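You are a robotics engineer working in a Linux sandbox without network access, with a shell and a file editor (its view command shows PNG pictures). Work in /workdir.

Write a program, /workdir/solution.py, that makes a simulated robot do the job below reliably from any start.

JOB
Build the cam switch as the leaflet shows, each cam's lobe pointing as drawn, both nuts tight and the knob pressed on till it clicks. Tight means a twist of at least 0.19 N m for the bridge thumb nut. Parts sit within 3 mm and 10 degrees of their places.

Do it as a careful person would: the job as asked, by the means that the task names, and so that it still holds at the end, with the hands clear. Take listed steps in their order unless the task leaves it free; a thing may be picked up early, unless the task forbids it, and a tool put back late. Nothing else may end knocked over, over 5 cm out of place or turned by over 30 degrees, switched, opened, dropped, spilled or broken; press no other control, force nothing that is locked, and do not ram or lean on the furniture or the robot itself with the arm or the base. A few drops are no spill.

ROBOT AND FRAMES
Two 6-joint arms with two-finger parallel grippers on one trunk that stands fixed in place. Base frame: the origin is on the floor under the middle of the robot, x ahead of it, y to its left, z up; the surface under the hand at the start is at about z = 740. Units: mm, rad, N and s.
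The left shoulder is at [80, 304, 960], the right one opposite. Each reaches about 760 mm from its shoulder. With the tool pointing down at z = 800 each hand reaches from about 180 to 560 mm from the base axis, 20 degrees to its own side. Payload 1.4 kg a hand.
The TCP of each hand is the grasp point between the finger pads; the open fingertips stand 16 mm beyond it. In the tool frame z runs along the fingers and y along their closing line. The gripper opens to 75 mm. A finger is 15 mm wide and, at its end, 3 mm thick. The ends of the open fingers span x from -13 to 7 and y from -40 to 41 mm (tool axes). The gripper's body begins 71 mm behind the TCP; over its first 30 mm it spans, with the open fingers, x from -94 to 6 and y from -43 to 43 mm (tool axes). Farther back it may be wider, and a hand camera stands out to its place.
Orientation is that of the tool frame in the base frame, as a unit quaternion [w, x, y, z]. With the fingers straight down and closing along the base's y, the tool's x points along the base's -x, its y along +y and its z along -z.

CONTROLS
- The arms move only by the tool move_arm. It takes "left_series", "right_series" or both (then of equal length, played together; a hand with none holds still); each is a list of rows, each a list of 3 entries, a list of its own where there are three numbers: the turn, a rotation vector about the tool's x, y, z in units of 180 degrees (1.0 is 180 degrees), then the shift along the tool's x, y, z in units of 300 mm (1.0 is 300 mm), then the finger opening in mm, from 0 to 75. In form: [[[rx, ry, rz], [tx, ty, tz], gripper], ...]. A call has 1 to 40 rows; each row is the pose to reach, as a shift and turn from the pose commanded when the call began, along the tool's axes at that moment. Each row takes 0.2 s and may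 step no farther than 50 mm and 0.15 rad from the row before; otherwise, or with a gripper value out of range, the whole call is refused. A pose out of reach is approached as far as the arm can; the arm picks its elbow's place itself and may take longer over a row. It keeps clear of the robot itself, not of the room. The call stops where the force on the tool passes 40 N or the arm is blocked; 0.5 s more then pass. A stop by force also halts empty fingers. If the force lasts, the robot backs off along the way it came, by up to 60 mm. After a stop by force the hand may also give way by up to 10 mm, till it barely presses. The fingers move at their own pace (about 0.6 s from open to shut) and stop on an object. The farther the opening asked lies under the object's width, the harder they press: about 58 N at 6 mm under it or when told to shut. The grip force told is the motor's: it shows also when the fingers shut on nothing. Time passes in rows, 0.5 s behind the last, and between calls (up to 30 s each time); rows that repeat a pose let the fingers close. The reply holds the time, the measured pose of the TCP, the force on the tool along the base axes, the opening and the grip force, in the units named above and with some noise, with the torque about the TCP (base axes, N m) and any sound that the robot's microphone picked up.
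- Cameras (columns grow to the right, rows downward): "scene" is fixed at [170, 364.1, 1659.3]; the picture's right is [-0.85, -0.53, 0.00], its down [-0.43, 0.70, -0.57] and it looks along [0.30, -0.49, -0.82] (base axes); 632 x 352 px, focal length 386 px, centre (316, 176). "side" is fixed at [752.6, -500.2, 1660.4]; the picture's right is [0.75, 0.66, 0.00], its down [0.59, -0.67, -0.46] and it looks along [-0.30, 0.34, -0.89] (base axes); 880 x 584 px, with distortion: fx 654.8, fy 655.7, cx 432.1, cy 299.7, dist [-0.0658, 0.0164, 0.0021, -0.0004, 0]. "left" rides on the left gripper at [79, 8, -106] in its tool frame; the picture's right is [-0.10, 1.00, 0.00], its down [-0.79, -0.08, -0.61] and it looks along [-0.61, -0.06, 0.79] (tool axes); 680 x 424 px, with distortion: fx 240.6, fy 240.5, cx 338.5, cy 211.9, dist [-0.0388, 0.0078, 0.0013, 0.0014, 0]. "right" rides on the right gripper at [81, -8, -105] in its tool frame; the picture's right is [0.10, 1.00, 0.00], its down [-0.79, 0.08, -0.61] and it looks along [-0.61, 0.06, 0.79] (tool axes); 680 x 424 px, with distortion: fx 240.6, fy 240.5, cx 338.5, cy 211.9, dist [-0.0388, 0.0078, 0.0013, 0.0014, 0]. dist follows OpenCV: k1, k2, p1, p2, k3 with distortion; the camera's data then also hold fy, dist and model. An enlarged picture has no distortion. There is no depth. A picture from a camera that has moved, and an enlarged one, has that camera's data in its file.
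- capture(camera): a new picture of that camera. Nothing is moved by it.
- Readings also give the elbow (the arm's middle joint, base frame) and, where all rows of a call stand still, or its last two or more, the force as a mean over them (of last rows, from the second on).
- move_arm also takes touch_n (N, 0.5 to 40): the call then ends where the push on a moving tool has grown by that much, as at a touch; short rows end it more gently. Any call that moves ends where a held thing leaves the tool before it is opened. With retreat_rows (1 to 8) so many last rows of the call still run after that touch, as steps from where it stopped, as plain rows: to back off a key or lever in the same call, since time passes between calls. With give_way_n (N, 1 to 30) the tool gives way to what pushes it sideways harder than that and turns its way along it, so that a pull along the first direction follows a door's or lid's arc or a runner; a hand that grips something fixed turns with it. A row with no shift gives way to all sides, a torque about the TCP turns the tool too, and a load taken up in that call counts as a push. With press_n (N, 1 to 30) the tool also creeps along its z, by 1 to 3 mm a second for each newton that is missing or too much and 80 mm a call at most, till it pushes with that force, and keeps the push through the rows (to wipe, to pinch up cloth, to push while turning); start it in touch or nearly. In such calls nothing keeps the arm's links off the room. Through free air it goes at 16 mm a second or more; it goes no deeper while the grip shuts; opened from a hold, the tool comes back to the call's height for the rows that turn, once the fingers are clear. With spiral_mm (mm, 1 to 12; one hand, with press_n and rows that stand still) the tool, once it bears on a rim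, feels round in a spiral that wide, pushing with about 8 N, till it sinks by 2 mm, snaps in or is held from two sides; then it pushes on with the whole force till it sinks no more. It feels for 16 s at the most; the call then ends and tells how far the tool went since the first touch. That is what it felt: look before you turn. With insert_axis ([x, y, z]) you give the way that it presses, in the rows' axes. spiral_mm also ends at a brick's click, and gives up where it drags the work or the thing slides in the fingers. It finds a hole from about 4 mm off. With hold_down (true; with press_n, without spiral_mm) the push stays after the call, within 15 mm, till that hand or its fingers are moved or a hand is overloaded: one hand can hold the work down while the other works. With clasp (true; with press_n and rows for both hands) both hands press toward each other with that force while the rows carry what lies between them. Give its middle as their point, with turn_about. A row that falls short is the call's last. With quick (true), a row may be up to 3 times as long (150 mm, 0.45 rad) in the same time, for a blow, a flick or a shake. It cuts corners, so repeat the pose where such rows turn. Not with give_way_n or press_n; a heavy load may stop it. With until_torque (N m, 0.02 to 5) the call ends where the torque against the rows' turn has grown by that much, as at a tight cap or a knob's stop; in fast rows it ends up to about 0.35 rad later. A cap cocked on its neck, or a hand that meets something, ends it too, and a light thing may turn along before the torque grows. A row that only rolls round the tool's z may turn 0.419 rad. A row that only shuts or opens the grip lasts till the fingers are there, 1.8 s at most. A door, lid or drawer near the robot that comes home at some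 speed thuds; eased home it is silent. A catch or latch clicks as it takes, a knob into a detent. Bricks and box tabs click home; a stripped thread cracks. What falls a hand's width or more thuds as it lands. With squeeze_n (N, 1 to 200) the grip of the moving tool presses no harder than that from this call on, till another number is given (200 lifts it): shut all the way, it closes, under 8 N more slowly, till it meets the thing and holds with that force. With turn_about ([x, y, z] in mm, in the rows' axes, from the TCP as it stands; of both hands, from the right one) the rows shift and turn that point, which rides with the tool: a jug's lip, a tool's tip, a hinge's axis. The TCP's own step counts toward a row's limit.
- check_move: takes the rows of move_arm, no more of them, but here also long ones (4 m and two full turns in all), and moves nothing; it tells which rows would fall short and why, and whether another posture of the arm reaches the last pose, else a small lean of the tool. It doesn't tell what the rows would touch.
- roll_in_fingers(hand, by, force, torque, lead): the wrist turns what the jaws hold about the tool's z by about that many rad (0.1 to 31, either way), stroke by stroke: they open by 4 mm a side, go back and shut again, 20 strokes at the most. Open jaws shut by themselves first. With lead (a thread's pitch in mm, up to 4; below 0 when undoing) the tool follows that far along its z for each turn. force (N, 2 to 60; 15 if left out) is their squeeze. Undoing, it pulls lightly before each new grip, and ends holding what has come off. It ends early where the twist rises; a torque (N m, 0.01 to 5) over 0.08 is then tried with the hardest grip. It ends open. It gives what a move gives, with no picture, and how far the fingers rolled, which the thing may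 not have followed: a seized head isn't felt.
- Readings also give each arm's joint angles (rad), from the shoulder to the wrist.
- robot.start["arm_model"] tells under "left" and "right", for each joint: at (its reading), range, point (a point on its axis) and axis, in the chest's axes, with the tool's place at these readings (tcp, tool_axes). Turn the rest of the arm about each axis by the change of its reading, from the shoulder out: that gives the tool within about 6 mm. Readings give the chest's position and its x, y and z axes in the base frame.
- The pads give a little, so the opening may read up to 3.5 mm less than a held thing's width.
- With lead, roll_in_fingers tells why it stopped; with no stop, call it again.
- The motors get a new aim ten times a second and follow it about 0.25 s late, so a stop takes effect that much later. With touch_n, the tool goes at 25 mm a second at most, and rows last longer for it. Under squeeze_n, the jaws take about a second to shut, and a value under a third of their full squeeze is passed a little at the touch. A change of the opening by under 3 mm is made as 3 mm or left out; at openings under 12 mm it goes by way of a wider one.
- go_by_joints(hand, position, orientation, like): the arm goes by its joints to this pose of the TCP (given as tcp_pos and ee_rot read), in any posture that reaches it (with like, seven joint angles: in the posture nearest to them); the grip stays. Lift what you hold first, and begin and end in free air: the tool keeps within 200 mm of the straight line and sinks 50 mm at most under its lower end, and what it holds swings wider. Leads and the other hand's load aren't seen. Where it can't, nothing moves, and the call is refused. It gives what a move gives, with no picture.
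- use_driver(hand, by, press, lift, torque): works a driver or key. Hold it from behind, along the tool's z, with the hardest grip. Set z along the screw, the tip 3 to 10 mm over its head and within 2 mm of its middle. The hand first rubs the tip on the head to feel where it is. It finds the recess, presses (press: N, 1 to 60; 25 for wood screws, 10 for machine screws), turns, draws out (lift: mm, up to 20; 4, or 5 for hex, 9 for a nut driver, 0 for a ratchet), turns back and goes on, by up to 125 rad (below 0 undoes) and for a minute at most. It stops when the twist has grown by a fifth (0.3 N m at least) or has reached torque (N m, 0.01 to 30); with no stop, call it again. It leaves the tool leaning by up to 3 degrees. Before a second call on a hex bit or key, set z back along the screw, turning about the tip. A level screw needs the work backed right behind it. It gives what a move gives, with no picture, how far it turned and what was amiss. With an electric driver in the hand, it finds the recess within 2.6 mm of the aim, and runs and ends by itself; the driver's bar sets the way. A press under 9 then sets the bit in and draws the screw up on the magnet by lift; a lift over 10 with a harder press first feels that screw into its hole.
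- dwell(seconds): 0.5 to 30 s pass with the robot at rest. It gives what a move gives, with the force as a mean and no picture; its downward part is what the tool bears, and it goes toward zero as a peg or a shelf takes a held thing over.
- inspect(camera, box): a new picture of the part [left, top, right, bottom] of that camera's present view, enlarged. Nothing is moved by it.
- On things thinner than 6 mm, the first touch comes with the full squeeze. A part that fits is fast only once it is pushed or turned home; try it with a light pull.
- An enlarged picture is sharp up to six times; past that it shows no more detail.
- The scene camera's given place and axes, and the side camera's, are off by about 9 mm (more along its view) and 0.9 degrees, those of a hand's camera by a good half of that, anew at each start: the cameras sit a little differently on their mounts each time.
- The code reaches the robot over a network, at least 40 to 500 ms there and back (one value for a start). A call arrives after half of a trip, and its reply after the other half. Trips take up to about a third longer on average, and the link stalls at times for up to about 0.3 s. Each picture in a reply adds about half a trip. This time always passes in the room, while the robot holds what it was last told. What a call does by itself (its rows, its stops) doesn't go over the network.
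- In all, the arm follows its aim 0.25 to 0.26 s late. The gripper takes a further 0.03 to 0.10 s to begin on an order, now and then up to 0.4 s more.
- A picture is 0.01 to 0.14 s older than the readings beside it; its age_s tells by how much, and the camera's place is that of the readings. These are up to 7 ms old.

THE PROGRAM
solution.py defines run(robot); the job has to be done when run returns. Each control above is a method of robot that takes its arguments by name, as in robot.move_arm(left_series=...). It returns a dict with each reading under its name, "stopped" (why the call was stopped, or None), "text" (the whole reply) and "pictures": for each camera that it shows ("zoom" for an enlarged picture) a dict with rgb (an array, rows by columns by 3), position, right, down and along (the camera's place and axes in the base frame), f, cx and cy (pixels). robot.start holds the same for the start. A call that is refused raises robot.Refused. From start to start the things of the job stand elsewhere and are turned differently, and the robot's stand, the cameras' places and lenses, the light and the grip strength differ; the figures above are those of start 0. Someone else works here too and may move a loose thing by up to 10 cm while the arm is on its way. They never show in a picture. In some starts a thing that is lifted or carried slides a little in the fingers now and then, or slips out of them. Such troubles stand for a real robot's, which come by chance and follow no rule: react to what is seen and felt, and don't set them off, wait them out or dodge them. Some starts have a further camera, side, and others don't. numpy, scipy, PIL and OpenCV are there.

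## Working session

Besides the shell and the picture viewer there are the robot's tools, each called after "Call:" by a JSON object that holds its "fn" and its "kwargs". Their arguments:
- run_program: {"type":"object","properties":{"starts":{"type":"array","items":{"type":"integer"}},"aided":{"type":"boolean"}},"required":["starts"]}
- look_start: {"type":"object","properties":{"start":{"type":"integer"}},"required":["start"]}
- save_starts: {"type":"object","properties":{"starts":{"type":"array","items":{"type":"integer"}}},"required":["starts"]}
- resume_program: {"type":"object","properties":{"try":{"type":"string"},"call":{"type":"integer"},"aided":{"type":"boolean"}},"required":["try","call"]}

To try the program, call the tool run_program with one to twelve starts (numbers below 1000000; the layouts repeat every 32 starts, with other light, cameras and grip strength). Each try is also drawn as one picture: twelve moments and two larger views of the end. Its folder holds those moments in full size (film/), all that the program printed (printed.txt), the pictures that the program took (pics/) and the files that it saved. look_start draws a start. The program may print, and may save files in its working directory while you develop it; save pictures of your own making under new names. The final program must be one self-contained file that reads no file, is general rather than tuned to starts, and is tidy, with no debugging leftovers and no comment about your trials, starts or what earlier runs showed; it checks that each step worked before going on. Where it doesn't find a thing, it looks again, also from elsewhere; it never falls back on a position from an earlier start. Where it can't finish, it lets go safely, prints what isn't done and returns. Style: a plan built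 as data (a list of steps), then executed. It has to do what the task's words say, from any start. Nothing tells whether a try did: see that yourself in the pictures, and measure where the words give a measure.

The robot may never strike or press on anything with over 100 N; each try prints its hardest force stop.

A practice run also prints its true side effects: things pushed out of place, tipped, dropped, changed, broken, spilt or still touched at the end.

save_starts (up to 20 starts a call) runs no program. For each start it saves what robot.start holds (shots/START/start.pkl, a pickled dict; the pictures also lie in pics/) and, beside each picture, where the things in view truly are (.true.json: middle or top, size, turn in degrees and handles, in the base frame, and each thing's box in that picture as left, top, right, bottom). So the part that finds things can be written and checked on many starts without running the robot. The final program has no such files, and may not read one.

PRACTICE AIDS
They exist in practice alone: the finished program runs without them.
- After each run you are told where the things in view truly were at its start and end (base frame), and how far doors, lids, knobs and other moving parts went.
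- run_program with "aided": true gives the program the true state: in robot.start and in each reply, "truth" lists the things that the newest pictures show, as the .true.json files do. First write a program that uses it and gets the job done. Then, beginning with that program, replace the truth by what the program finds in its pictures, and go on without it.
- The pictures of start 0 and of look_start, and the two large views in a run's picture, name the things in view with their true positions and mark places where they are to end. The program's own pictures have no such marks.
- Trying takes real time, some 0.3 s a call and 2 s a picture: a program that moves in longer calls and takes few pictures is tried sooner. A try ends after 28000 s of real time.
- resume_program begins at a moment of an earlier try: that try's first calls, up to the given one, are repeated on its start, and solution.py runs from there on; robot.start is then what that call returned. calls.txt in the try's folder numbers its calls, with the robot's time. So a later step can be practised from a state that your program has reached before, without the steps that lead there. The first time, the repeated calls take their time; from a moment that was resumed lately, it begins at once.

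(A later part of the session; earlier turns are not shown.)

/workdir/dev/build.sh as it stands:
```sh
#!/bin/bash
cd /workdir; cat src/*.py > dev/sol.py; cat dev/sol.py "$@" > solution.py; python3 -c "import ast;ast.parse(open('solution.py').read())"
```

```bash
cd /workdir && cat src/80_build.py src/90_plan.py
```

```text
# ---------------------------------------------------------------- building

TRIES = 30  # moves for each step: rests on the table, checks and repairs included
SEARCHES = 4  # of the whole table
LOOKOUTS = [(290, 22, 520), (215, 0, 320)]  # the camera's x, the tool's tilt and the x of what it overlooks
PITCH = 1.0
TIGHT, ENOUGH = 0.36, 0.28  # N m: the twist aimed at, and that which will do where something gives


class Builder:
    def __init__(self, robot):
        self.setbacks = Trouble, robot.Refused, ValueError, cv2.error  # the last two come of pictures that fit nothing
        self.hands = [Hand(robot, side) for side in ("left", "right")]
        self.number = 0  # of the step in hand
        self.route = None
        self.base_lost = False
        self.rest = None  # the pose in which the part was set down
        self.last_seen = None  # the y at which it was last seen or held
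        self.placer = None  # the hand that has brought it to its posts
        self.last_hold = None  # that hand's grip, its opening and the height that it can reach down to
        self.tried = []  # the tool poses with which it could not be taken
        self.searches = 0  # how often it has been looked for in vain
        self.misses = []  # the heights over the tips at which it was seen to stop in the present grip

    @property
    def step(self):
        return PLAN[self.number]

    @property
    def kind(self):
        return self.step.kind

    @property
    def holder(self):
        return next((hand for hand in self.hands if hand.grip is not None), None)

    @property
    def clicked(self):
        return any(sound in hand.sounds for hand in self.hands for sound in ("snap", "click"))

    def build(self):
        try:
            calibrate(self.hands)
            while self.number < len(PLAN):
                self.do_step()
                self.number += 1
            print("The cam switch is built.")
        except self.setbacks as trouble:
            print(f"Stopped: {trouble}. Not done:", ", ".join(step.kind.name for step in PLAN[self.number:]))
        for _ in range(3):
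            if self.attempt(self.withdraw):
                break

    def do_step(self):
        self.route = Route(self.hands, self.number)
        self.rest = self.last_seen = self.placer = None
        self.tried, self.searches = [], 0
        for hand in self.hands:
            hand.sounds = ""
        if not any(self.attempt(self.advance) for _ in range(TRIES) if self.searches < SEARCHES):
            raise Trouble(f"the {self.kind.name} could not be fitted")

    def attempt(self, action):
        try:
            for hand in self.hands:
                if hand.grip is not None and (hand.width < 8 or hand.opening > 0):
                    hand.grip, self.last_seen = None, hand.tool[1, 3]
                if hand.grip is None and hand.opening == 0:
                    hand.set_opening(hand.width + 12)
            return action()
        except self.setbacks as trouble:
            trace('TROUBLE', trouble if isinstance(trouble, Trouble) else traceback.format_exc())
            print(f"Trying again: {trouble}.")
            return False

    def advance(self):
        """Does what the state of things asks for next. Says whether the step is done."""
        if self.base_lost:
            self.find_base_again()
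        if self.placer and not self.holder:
            height = self.find_on_posts(self.placer)
            if height is not None:
                return self.step.finish(self, height)
            self.placer = None
        hand = self.holder or self.fetch()
        cost, spun, drop = self.route.seating(hand)
        detour, tool, rest = self.route.resting(hand)
        trace('route', self.number, hand.side, cost, drop, detour)
        if cost > detour or not hand.grip_seen or len(self.misses) > 9:
            self.route.doubt(hand)
            self.set_down(hand, tool, rest)
        else:
            hand.grip = spun @ hand.grip
            self.thread(hand, drop)
            self.slide(hand, drop)
        return False

    def withdraw(self):
        if self.holder:
            self.set_down(self.holder, *self.route.resting(self.holder)[1:])
        for hand in self.hands:
            hand.park()
        return True

    def use(self, hand):
        """Gets the other arm out of the way."""
        for other in self.hands:
            if other is not hand:
                other.park()
        return hand

    # ---- seeing

    def screens(self, hand):
        return [hand.fingers(), (assembly(self.number), hand.base)]

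    def sightings(self):
        """Yields (hand, pose, surroundings) for parts of the step's kind, looking from more and more places."""
        kind, (left, right) = self.kind, self.hands
        rest, self.rest = self.rest, None
        if rest is not None:
            yield None, rest, bare_table
        side = 1 if kind in (BARRIER, SWITCH, NUT) else -1
        ys = [left.base[1, 3] + side * aside for aside in (255, 0, -255, 450, -450)]
        for y, (x, tilt, middle) in product(ys if self.last_seen is None else [self.last_seen] + ys, LOOKOUTS):
            forth, aside = ring(35, SEARCHES - 1, start=60)[self.searches - 1] if self.searches else (0, 0)
            hand, R = left if y > 0 else right, pointing(0, tilt)
            eyes = [x + forth, y + 2 * aside, 1070] - np.outer(np.arange(0, 120, 20), UP)
            stands = pose(eyes - R @ hand.mount[:3, 3], R)
            stands = stands[hand.slack(stands) > 0.03]
            if not len(stands):
                continue
            self.use(hand).travel(stands[0], 75)
            survey = Survey(hand.look(level(rect(340, 520, (middle, y)), TABLE)), self.screens(hand), y)
            for place in survey.places(kind):
                view = hand.look(span(place, kind.radius + 12))
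                T, score = recognise(kind, view, place, 6 + kind.radius / 2, self.screens(hand))
                trace('spot', kind.name, place, score, score > 0 and has_colour(kind, view, T, survey.table_tone))
                if score > GOOD_FIT - 0.04 * self.searches and has_colour(kind, view, T, survey.table_tone):
                    yield hand, T, survey.surroundings(kind, T)

    def spot_again(self, hand, T, radius):
        """Measures a loose part from near by."""
        kind, middle = self.kind, at(T, self.kind.middle)
        view = hand.look(span(middle, 0.8 * kind.radius + radius))
        found, score = track(kind.shape, [view], T, radius, self.screens(hand), rz([0, -8, 8]))
        if score < 0.6:
            other = recognise(kind, view, middle, radius, self.screens(hand))
            found, score = other if score_of(other) > max(score + 0.03, GOOD_FIT) else (found, score)
        trace('again', score, at(found, kind.middle) - middle, np.degrees(turn_of(found @ inv(T))))
        if score < GOOD_FIT - 0.06 * min(3, len(self.tried)):
            raise Trouble(f"the {kind.name} is no longer where it was seen")
        return kind.like(found, T)

    def see_grip(self, hand, view=None):
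        """Measures how the part sits in the fingers."""
        kind, hand.grip_seen = self.kind, False
        if hand.width < 8:
            raise Trouble(f"the {kind.name} has slipped out")
        view = view or hand.look(at(hand.tool @ inv(hand.grip), kind.middle + 1.5 * (kind.shape.corners - kind.middle)))
        guess, screens = hand.tool @ inv(hand.grip), self.screens(hand)
        fits = [kind.fit(view, guess, (6, 3, 3), screens)]
        if fits[0][1] < 0.7:
            guesses = search(kind.shape, kind.slid(view, hand.tool, hand.grip), view, view.f / 12, 3, screens)
            fits += [kind.fit(view, T, (12, 6, 3, 3), screens) for T in guesses[:15 if kind.long else 5]]
        T, score = max(fits, key=lambda found: found[1] + 0.03 * (found is fits[0])
                       - 0.002 * degrees_of(inv(guess) @ kind.like(found[0], guess)))
        trace(' grip', score, hand.width, (inv(guess) @ T)[:3, 3], np.degrees(turn_of(inv(guess) @ T)))
        if score < 0.45:
            raise Trouble(f"the {kind.name} cannot be made out in the hand")
        hand.grip, hand.grip_seen = inv(kind.like(T, guess)) @ hand.tool, True

    def see_base(self, hand):
        """Measures the base, and the part in the hand over it. Gives a close picture of the posts and the part."""
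        step = self.step
        part = hand.base @ step.seat if hand.grip is None else hand.tool @ inv(hand.grip)
        tips = at(hand.base, span(np.r_[step.seat[:2, 3], step.tip - 8], 20))
        views = [hand.look(at(hand.base, BASE_SPAN)), hand.look(np.vstack([tips, at(part, step.kind.shape.corners)]))]
        screens = [hand.fingers(), (step.kind.shape, part if hand.grip is None else hand.tool @ inv(hand.grip))]
        shape, guess, spread = assembly(self.number), levelled(hand.base), [20, 20, 3, 0.6, 0.6, 8]
        T, score = track(shape, views, guess, 15, screens, spread=spread)
        if score < 0.58:
            wider = track(shape, views, guess, 30, screens, rz([0, -5, 5, -10, 10]), spread)
            T, score = max([(T, score), wider], key=score_of)
        trace(' base', score, at(T, step.seat[:3, 3]) - at(hand.base, step.seat[:3, 3]), np.degrees(turn_of(inv(hand.base) @ T)))
        if score < 0.53:
            self.base_lost = True
            raise Trouble("the base is not where it was")
        hand.base = T
        if hand.grip is not None:
            self.see_grip(hand, views[-1])
        return views[-1]

    def find_base_again(self):
        hand = self.use(self.holder or self.placer or self.hands[0])
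        moved = levelled(find_base(hand, assembly(self.number))[1]) @ inv(levelled(hand.base))
        moved[2, 3] = 0
        for hand in self.hands:
            hand.base = moved @ hand.base
        self.route, self.base_lost = Route(self.hands, self.number), False

    def height_on_posts(self, hand):
        """How high over its seat the part is seen on its posts, or None."""
        step, view = self.step, self.see_base(hand)
        guesses = [hand.base @ shifted(step.seat, UP * height) for height in np.arange(0, step.travel, 4)]
        guesses += search(step.kind.shape, guesses, view, view.f / 40, 3, self.screens(hand))[:2]
        spread = [0.7, 0.7, 4, 1, 1, 2]
        fits = [fit([(step.kind.shape, view)], T, (9, 5, 3, 3), self.screens(hand), spread) for T in guesses]
        T, score = max(fits, key=score_of)
        *aside, height = (inv(hand.base @ step.seat) @ T)[:3, 3]
        trace('SEAT', self.number, score, np.r_[aside, height], np.degrees(turn_of(inv(hand.base @ step.seat) @ T)))
        return height if score > 0.52 and norm(aside) < 3.5 else None

    def find_on_posts(self, hand):
        """The same, looking from other sides if need be."""
        height, middle = self.height_on_posts(hand), at(hand.base @ self.step.seat, self.kind.middle)
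        for yaw in (-40, 40, 0):
            stand = hand.climb(viewing(hand, middle, heading(middle - hand.chain.foot) + yaw, 15, 230))[-1]
            if height is None and hand.slack(stand) > 0:
                hand.travel(stand, 60)
                height = self.height_on_posts(hand)
        return height

    def held(self, hand):
        """The held part's pose relative to its seat, in the base's axes."""
        M = inv(hand.base) @ hand.tool @ inv(hand.grip)
        return pose(M[:3, 3] - self.step.seat[:3, 3], M[:3, :3] @ self.step.seat[:3, :3].T)

    def over_seat(self, hand, height, grip=None):
        """The tool's pose with the part that high over its seat."""
        return hand.base @ shifted(self.step.seat, UP * height) @ (hand.grip if grip is None else grip)

    # ---- taking and setting down

    def fetch(self):
        """Finds a part and takes it; gives the hand that holds it."""
        for seer, T, surroundings in self.sightings():
            options = [(hand, *self.route.grasp(hand, T, surroundings, self.tried)) for hand in self.hands]
            hand, cost, tool, opening = min(options, key=lambda option: option[1] + 0.2 * (option[0] is not seer))
            trace('fetch', self.kind.name, hand.side, np.array([o[1] for o in options]), T[:3, 3], lean(T @ pose(R=rx(180))), lean(tool), opening)
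            if np.isfinite(cost):
                self.last_seen, self.misses = T[1, 3], []
                try:
                    self.take(self.use(hand), T, surroundings, tool, opening)
                except self.setbacks:
                    self.tried.append(tool)
                    raise
                return hand
        self.searches += 1
        raise Trouble(f"no {self.kind.name} is found within reach")

    def take(self, hand, T, surroundings, tool, opening):
        hand.travel(shifted(tool, upward(tool) * 38), min(75, opening + 14))
        T = self.spot_again(hand, T, 22)
        cost, tool, opening = self.route.grasp(hand, T, surroundings, self.tried, hand.tool)
        if not np.isfinite(cost):
            raise Trouble(f"there is no room to take the {self.kind.name}")
        way, grip = upward(tool), inv(T) @ tool
        hand.glide(shifted(tool, way * 30), hand.swung(tool, 7), opening=opening)
        for _ in range(3):
            T = self.spot_again(hand, T, 6)
            tools = T @ self.kind.spins @ grip
            tool = tools[angles(tools, hand.tool).argmin()]
            if degrees_of(inv(hand.tool) @ tool) > 25:
                self.rest = T
                raise Trouble(f"the {self.kind.name} lies otherwise than it seemed")
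            if hand.line_up(tool, PAD, 1.5):
                break
        for extra in (1, 2.5, 4):
            left = at(hand.tool, PAD)[2] - at(tool, PAD)[2]
            if left > 1:
                hand.sink(left + extra)
                trace('sunk', left, at(hand.tool, PAD) - at(tool, PAD))
        hand.shut()
        hand.grip, hand.load = inv(T) @ hand.tool, self.kind.shape.corners
        hand.grip[:3, 3] -= hand.grip[:3, 1] * (hand.grip[:3, 1] @ (hand.grip[:3, 3] - grip[:3, 3]))
        hand.grip = self.kind.swung(hand.grip)
        trace('closed', hand.width, hand.reply[hand.side + '_grasp_force'])
        if hand.width < 8:
            hand.set_opening(opening)
        hand.glide(shifted(hand.tool, way * 40))
        if hand.opening > 0:
            raise Trouble(f"the fingers missed the {self.kind.name}")
        self.see_grip(hand)

    def let_go(self, hand, rise):
        hand.set_opening(min(75, hand.width + 12))
        hand.grip = None
        hand.glide(shifted(hand.tool, UP * rise))

    def set_down(self, hand, tool, rest):
        hand.travel(shifted(tool, UP * 12))
        hand.glide(shifted(tool, UP * -4), free=False)
        trace('down', hand.tool[:3, 3] - tool[:3, 3])
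        self.rest, self.last_seen, self.placer = rest, tool[1, 3], None
        self.let_go(hand, 35)

    # ---- fitting

    def thread(self, hand, drop):
        """Gets the held part started on its posts."""
        step, planned = self.step, hand.grip
        hand.travel(hand.swung(self.over_seat(hand, step.travel), 2.5 * HOVER))
        self.placer, self.last_hold = hand, (hand.grip, hand.width + 12, drop)
        self.see_base(hand)
        for patience in range(20):
            if norm((inv(planned) @ hand.grip)[:3, 3]) > 5 or degrees_of(inv(planned) @ hand.grip) > 7:
                raise Trouble(f"the {self.kind.name} has slid in the fingers")
            entry, point = shifted(self.over_seat(hand, step.travel - 0.5), self.allowance(hand)), inv(hand.grip)[:3, 3]
            steps, shifts = hand.steps_to(entry, point)
            gap, tilt = -shifts[1, 2], degrees_between((hand.forward(hand.q + steps) @ inv(entry))[:3, 2], UP)
            trace('gap', gap, self.held(hand)[:2, 3], np.degrees(turn_of(self.held(hand))), tilt)
            if not 3 < gap < HOVER + 6 or tilt > 3 or np.abs(steps[WRIST]).max() > np.radians(1.5):
                hand.glide(hand.swung(entry, 10 + max(0, 3 - gap) / 2), free=gap > 3)
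            elif hand.line_up(entry, point, step.play * (1 + patience / 20), self.kind.reach):
                hand.sink(gap + 9)
                if self.entered(hand):
                    return
                self.misses.append(self.held(hand)[2, 3] - step.travel)
                hand.glide(shifted(hand.tool, UP * HOVER))
            self.see_base(hand)
        raise Trouble(f"the {self.kind.name} does not go over its posts")

    def allowance(self, hand):
        """How far aside to aim after misses: the height that the part stopped at shows how far it was misjudged."""
        if not self.misses:
            return np.zeros(3)
        sight = (hand.tool @ inv(hand.grip) - hand.tool @ hand.mount)[:3, 3]
        error = np.median(self.misses) + 0.7
        along = np.clip((error - np.clip(error, -0.5, 0.5)) * sight[:2] / sight[2], -1.3, 1.3)
        count = len(self.misses)
        return np.r_[along * (count % 4 > 0) + ring(0.7, 5)[2 * count % 5] * (count > 2), 0]

    def entered(self, hand):
        """Whether the part is seen well on its posts; where that is in doubt it is pushed on first."""
        step = self.step
        for push in (8, 10, 0):
            self.see_base(hand)
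            held = self.held(hand)
            trace('entered', held[:3, 3] - UP * step.travel, np.degrees(turn_of(held)))
            if held[2, 3] > step.travel - 2 or norm(held[:2, 3]) > 3.5 or degrees_of(held) > 7:
                return False
            if held[2, 3] < max(step.travel - 4.5, step.stop + 2.5):
                return True
            if push:
                hand.glide(self.over_seat(hand, held[2, 3] - push), free=False)
        return False

    def slide(self, hand, drop):
        """Guides the part down its posts as far as the hand can follow, centring it where it catches, and lets go."""
        stalls = 0
        try:
            while stalls < 3 and (height := self.held(hand)[2, 3]) > drop + 2.5:
                hand.glide(self.over_seat(hand, max(height - 16, drop)), free=False)
                trace('slide', self.held(hand)[:3, 3], np.degrees(turn_of(self.held(hand))))
                if self.held(hand)[2, 3] > max(height - 1.5, drop + 2.5):
                    stalls += 1
                    hand.sink(-3)
                    self.see_base(hand)
                    lower = self.over_seat(hand, self.held(hand)[2, 3] - 2)
                    hand.line_up(lower, inv(hand.grip)[:3, 3], 0.4, self.kind.reach)
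                    hand.sink(7 + 2 * stalls)
                    trace('stall', self.held(hand)[:3, 3], np.degrees(turn_of(self.held(hand))))
        finally:
            self.let_go(hand, self.step.travel + 2 * HOVER - self.held(hand)[2, 3])

    def straddle(self, hand, grip, opening, height):
        """Brings the open fingers round the part where it is on its posts."""
        self.placer = self.use(hand)
        hand.travel(self.over_seat(hand, self.step.travel + HOVER, grip), opening)
        self.see_base(hand)
        hand.glide(self.over_seat(hand, height, grip), free=False)

    def settle(self, height):
        """A sliding part is done once it is down; one that has caught is taken again and guided on."""
        if height < 2:
            return True
        hand, (grip, opening, drop) = self.placer, self.last_hold
        self.straddle(hand, grip, opening, height)
        hand.shut()
        hand.grip = grip
        self.see_base(hand)
        self.slide(hand, min(drop, height - 3))
        return False

    def screw_home(self, height):
        """Runs the nut down with a light grip, stroke by stroke, and then tightens it."""
        (hand, grips), height = best_stroke(self.hands, self.step, 10), max(height, 0)
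        gain = PITCH * STROKE_STEP * (len(grips) - 1) / 360
        middle = len(grips) // 2
        self.straddle(hand, grips[middle], 38, height)
        hand.follow(self.over_seat(hand, height, grips[middle::-1]))
        for _ in range(int(1.5 * height / gain / 5) + 3):
            needed, low = int((max(height, 0) + 0.2) / gain) + 1, height
            for count in range(min(needed, 5)):
                stroke = self.over_seat(hand, max(0, height - count * gain), grips)
                hand.shut(20)
                hand.follow(stroke, free=False, push=4)
                trace('stroke', hand.width, hand.twist)
                hand.set_opening(38)
                hand.follow(stroke[::-1])
            tight = needed <= 5 and self.tighten(hand, self.over_seat(hand, 0, grips))
            height = self.height_on_posts(hand)
            if height is None or tight:
                break
        hand.follow(self.over_seat(hand, low, grips[:middle + 1]))
        hand.glide(shifted(hand.tool, UP * 2 * HOVER))
        return tight and height is not None and abs(height) < 1.8

    def tighten(self, hand, stroke):
        """One stroke with the full grip, feeling the twist after each few degrees. Says whether it got tight."""
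        hand.shut()
        twists = []
        for tool in stroke[1:]:
            hand.follow([tool], free=False, push=8)
            twists.append(hand.twist)
            tight = twists[-1] > TIGHT or len(twists) > 3 and min(twists[-4:]) > ENOUGH
            if tight:
                print(f"The {self.kind.name} holds against {twists[-1]:.2f} N m.")
                break
        trace('tighten', np.array(twists))
        hand.set_opening(38)
        hand.follow(stroke[len(twists)::-1])
        return tight

    def press_home(self, height):
        """Presses the knob harder and harder till it clicks. It is done when after that it is seen to be down."""
        if self.clicked and height < 1:
            print("The knob has clicked home.")
            return True
        hand, grips = best_stroke(self.hands, self.step, 1)
        self.straddle(hand, grips[len(grips) // 2], 38, height)
        hand.shut()
        q = hand.q
        for force in range(10, 44, 4):
            hand.send([q + hand.pressing(q, force)] * 4)
            trace('press', force, hand.reply[hand.side + '_force'], hand.reply.get("heard"))
            if self.clicked:
                break
        self.let_go(hand, 2 * HOVER)
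        return False


# ---------------------------------------------------------------- the plan

@dataclass(frozen=True, eq=False)
class Step:
    kind: Kind
    seat: np.ndarray  # the part's pose on the finished base
    tip: float  # the height of the posts that it goes over
    play: float  # how far off it may be when it meets them
    finish: object  # what is done once it is on them
    stop: float = 0.0  # how high over its seat it comes to rest by itself

    @property
    def travel(self):
        return self.tip - self.seat[2, 3]

    @property
    def most_drop(self):
        return min(self.travel - 6, 40)


def leaflet():
    """The steps as the leaflet shows them. The lobes' headings count from the base's x."""
    steps = []
    for row, (cam, lobe) in enumerate([(RED_CAM, 90), (YELLOW_CAM, -90), (BLUE_CAM, 0), (WHITE_CAM, -90)]):
        height = 12.2 + row * 15.2
        steps += [Step(BARRIER, pose([*PIN_CENTRE, height]), PIN_TIP, 0.6, Builder.settle),
                  Step(SWITCH, pose([*PIN_CENTRE, height + 5.15]), PIN_TIP, 0.6, Builder.settle),
                  Step(cam, pose([*SHAFT, 13.2 + row * 15.3], rz(lobe)), SHAFT_TIP, 1.3, Builder.settle)]
    steps.append(Step(BRIDGE, pose([0, 0, SHOULDER]), STUD_TIP, 1.0, Builder.settle))
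    steps += [Step(NUT, pose([*stud, SHOULDER + 7.7]), STUD_TIP, 0.9, Builder.screw_home, 6.0) for stud in STUDS]
    steps.append(Step(KNOB, pose([*SHAFT, SHOULDER + 8.15]), SHAFT_TIP, 0.7, Builder.press_home, 1.2))
    return steps


PLAN = leaflet()


def run(robot):
    Builder(robot).build()
```

```bash
cd /workdir && cat dev/leaf.py; ls v | head -50; ls runs | tail -14
```

```text
import sys,glob,json,cv2,numpy as np
def load(f):
    d=json.load(open(f[:-4]+'.json')); d['im']=cv2.imread(f); return d
def K(d): return np.array([[d['f'],0,d['cx']],[0,d['f'],d['cy']],[0,0,1]])
def RR(d): return np.array([d['right'],d['down'],d['along']])
for run in sys.argv[1:]:
    fs=sorted(glob.glob(f'runs/{run}/pics/*zoom.png'))
    ds=[load(f) for f in fs]
    # virtual camera facing the leaflet
    a=np.radians(30); al=np.array([np.cos(a),0,-np.sin(a)]); ri=np.array([0,-1,0.]); dn=np.cross(al,ri)
    Rv=np.array([ri,dn,al]); Kv=np.array([[1300,0,1000],[0,1300,800],[0,0,1.]])
    M=np.zeros((1500,2000,3),np.uint8)
    for d in ds:
        H=Kv@Rv@RR(d).T@np.linalg.inv(K(d))
        w=cv2.warpPerspective(d['im'],H,(2000,1500),flags=cv2.INTER_CUBIC); m=cv2.warpPerspective(np.full(d['im'].shape[:2],255,np.uint8),H,(2000,1500))==255
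        m=cv2.erode(m.astype(np.uint8),np.ones((5,5)))>0
        M[m]=w[m]
    cv2.imwrite(f'v/leaf_{run}.png',M)
a.png
b.png
leaf_005_start0.png
leaf_005_start11.png
leaf_005_start4.png
leaf_005_start6.png
m.png
m1.png
m2.png
scene0.png
scene1.png
side.png
036_start92
036_start93
037_start104
037_start116
037_start118
037_start88
037_start89
037_start90
037_start91
037_start94
037_start95
037_start96
037_start97
037_start98
```

```bash
cat /tmp/bash_jobs.1000/7711cd2a9a28/stdout /tmp/bash_jobs.1000/7711cd2a9a28/stderr | tail -30
```

```text
98:        leaflet = ndimage.binary_closing((top > 0) & (self.grid[..., 0] > 660), np.ones((5, 5)))
99:        leaflet = ndimage.binary_opening(ndimage.binary_fill_holes(leaflet), np.ones((18, 18)))
270 035_start59 knob [ 650. -340.  747.] right 1.1 0 0 0.0 30 0.15 72 -> right 1.75 0 0 0.0 30 0.21 72
667 0.0009774436090225563 1 0 2
```

```bash
cd /workdir && cp -r src dev/src_038 && python3 dev/final.py && cp solution.py dev/final_038.py && dev/build.sh dev/rec.py dev/x_main.py dev/x_lim.py && tail -3 solution.py && df -h /workdir | tail -1
```

```text
unused ['_']
undefined set()
1951 lines, longest 120
    try: EXPERIMENT(b) if EXPERIMENT else b.build()
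    except Done: pass
LIMIT=99
/dev/vda        252G   16G   66G  19% /
```

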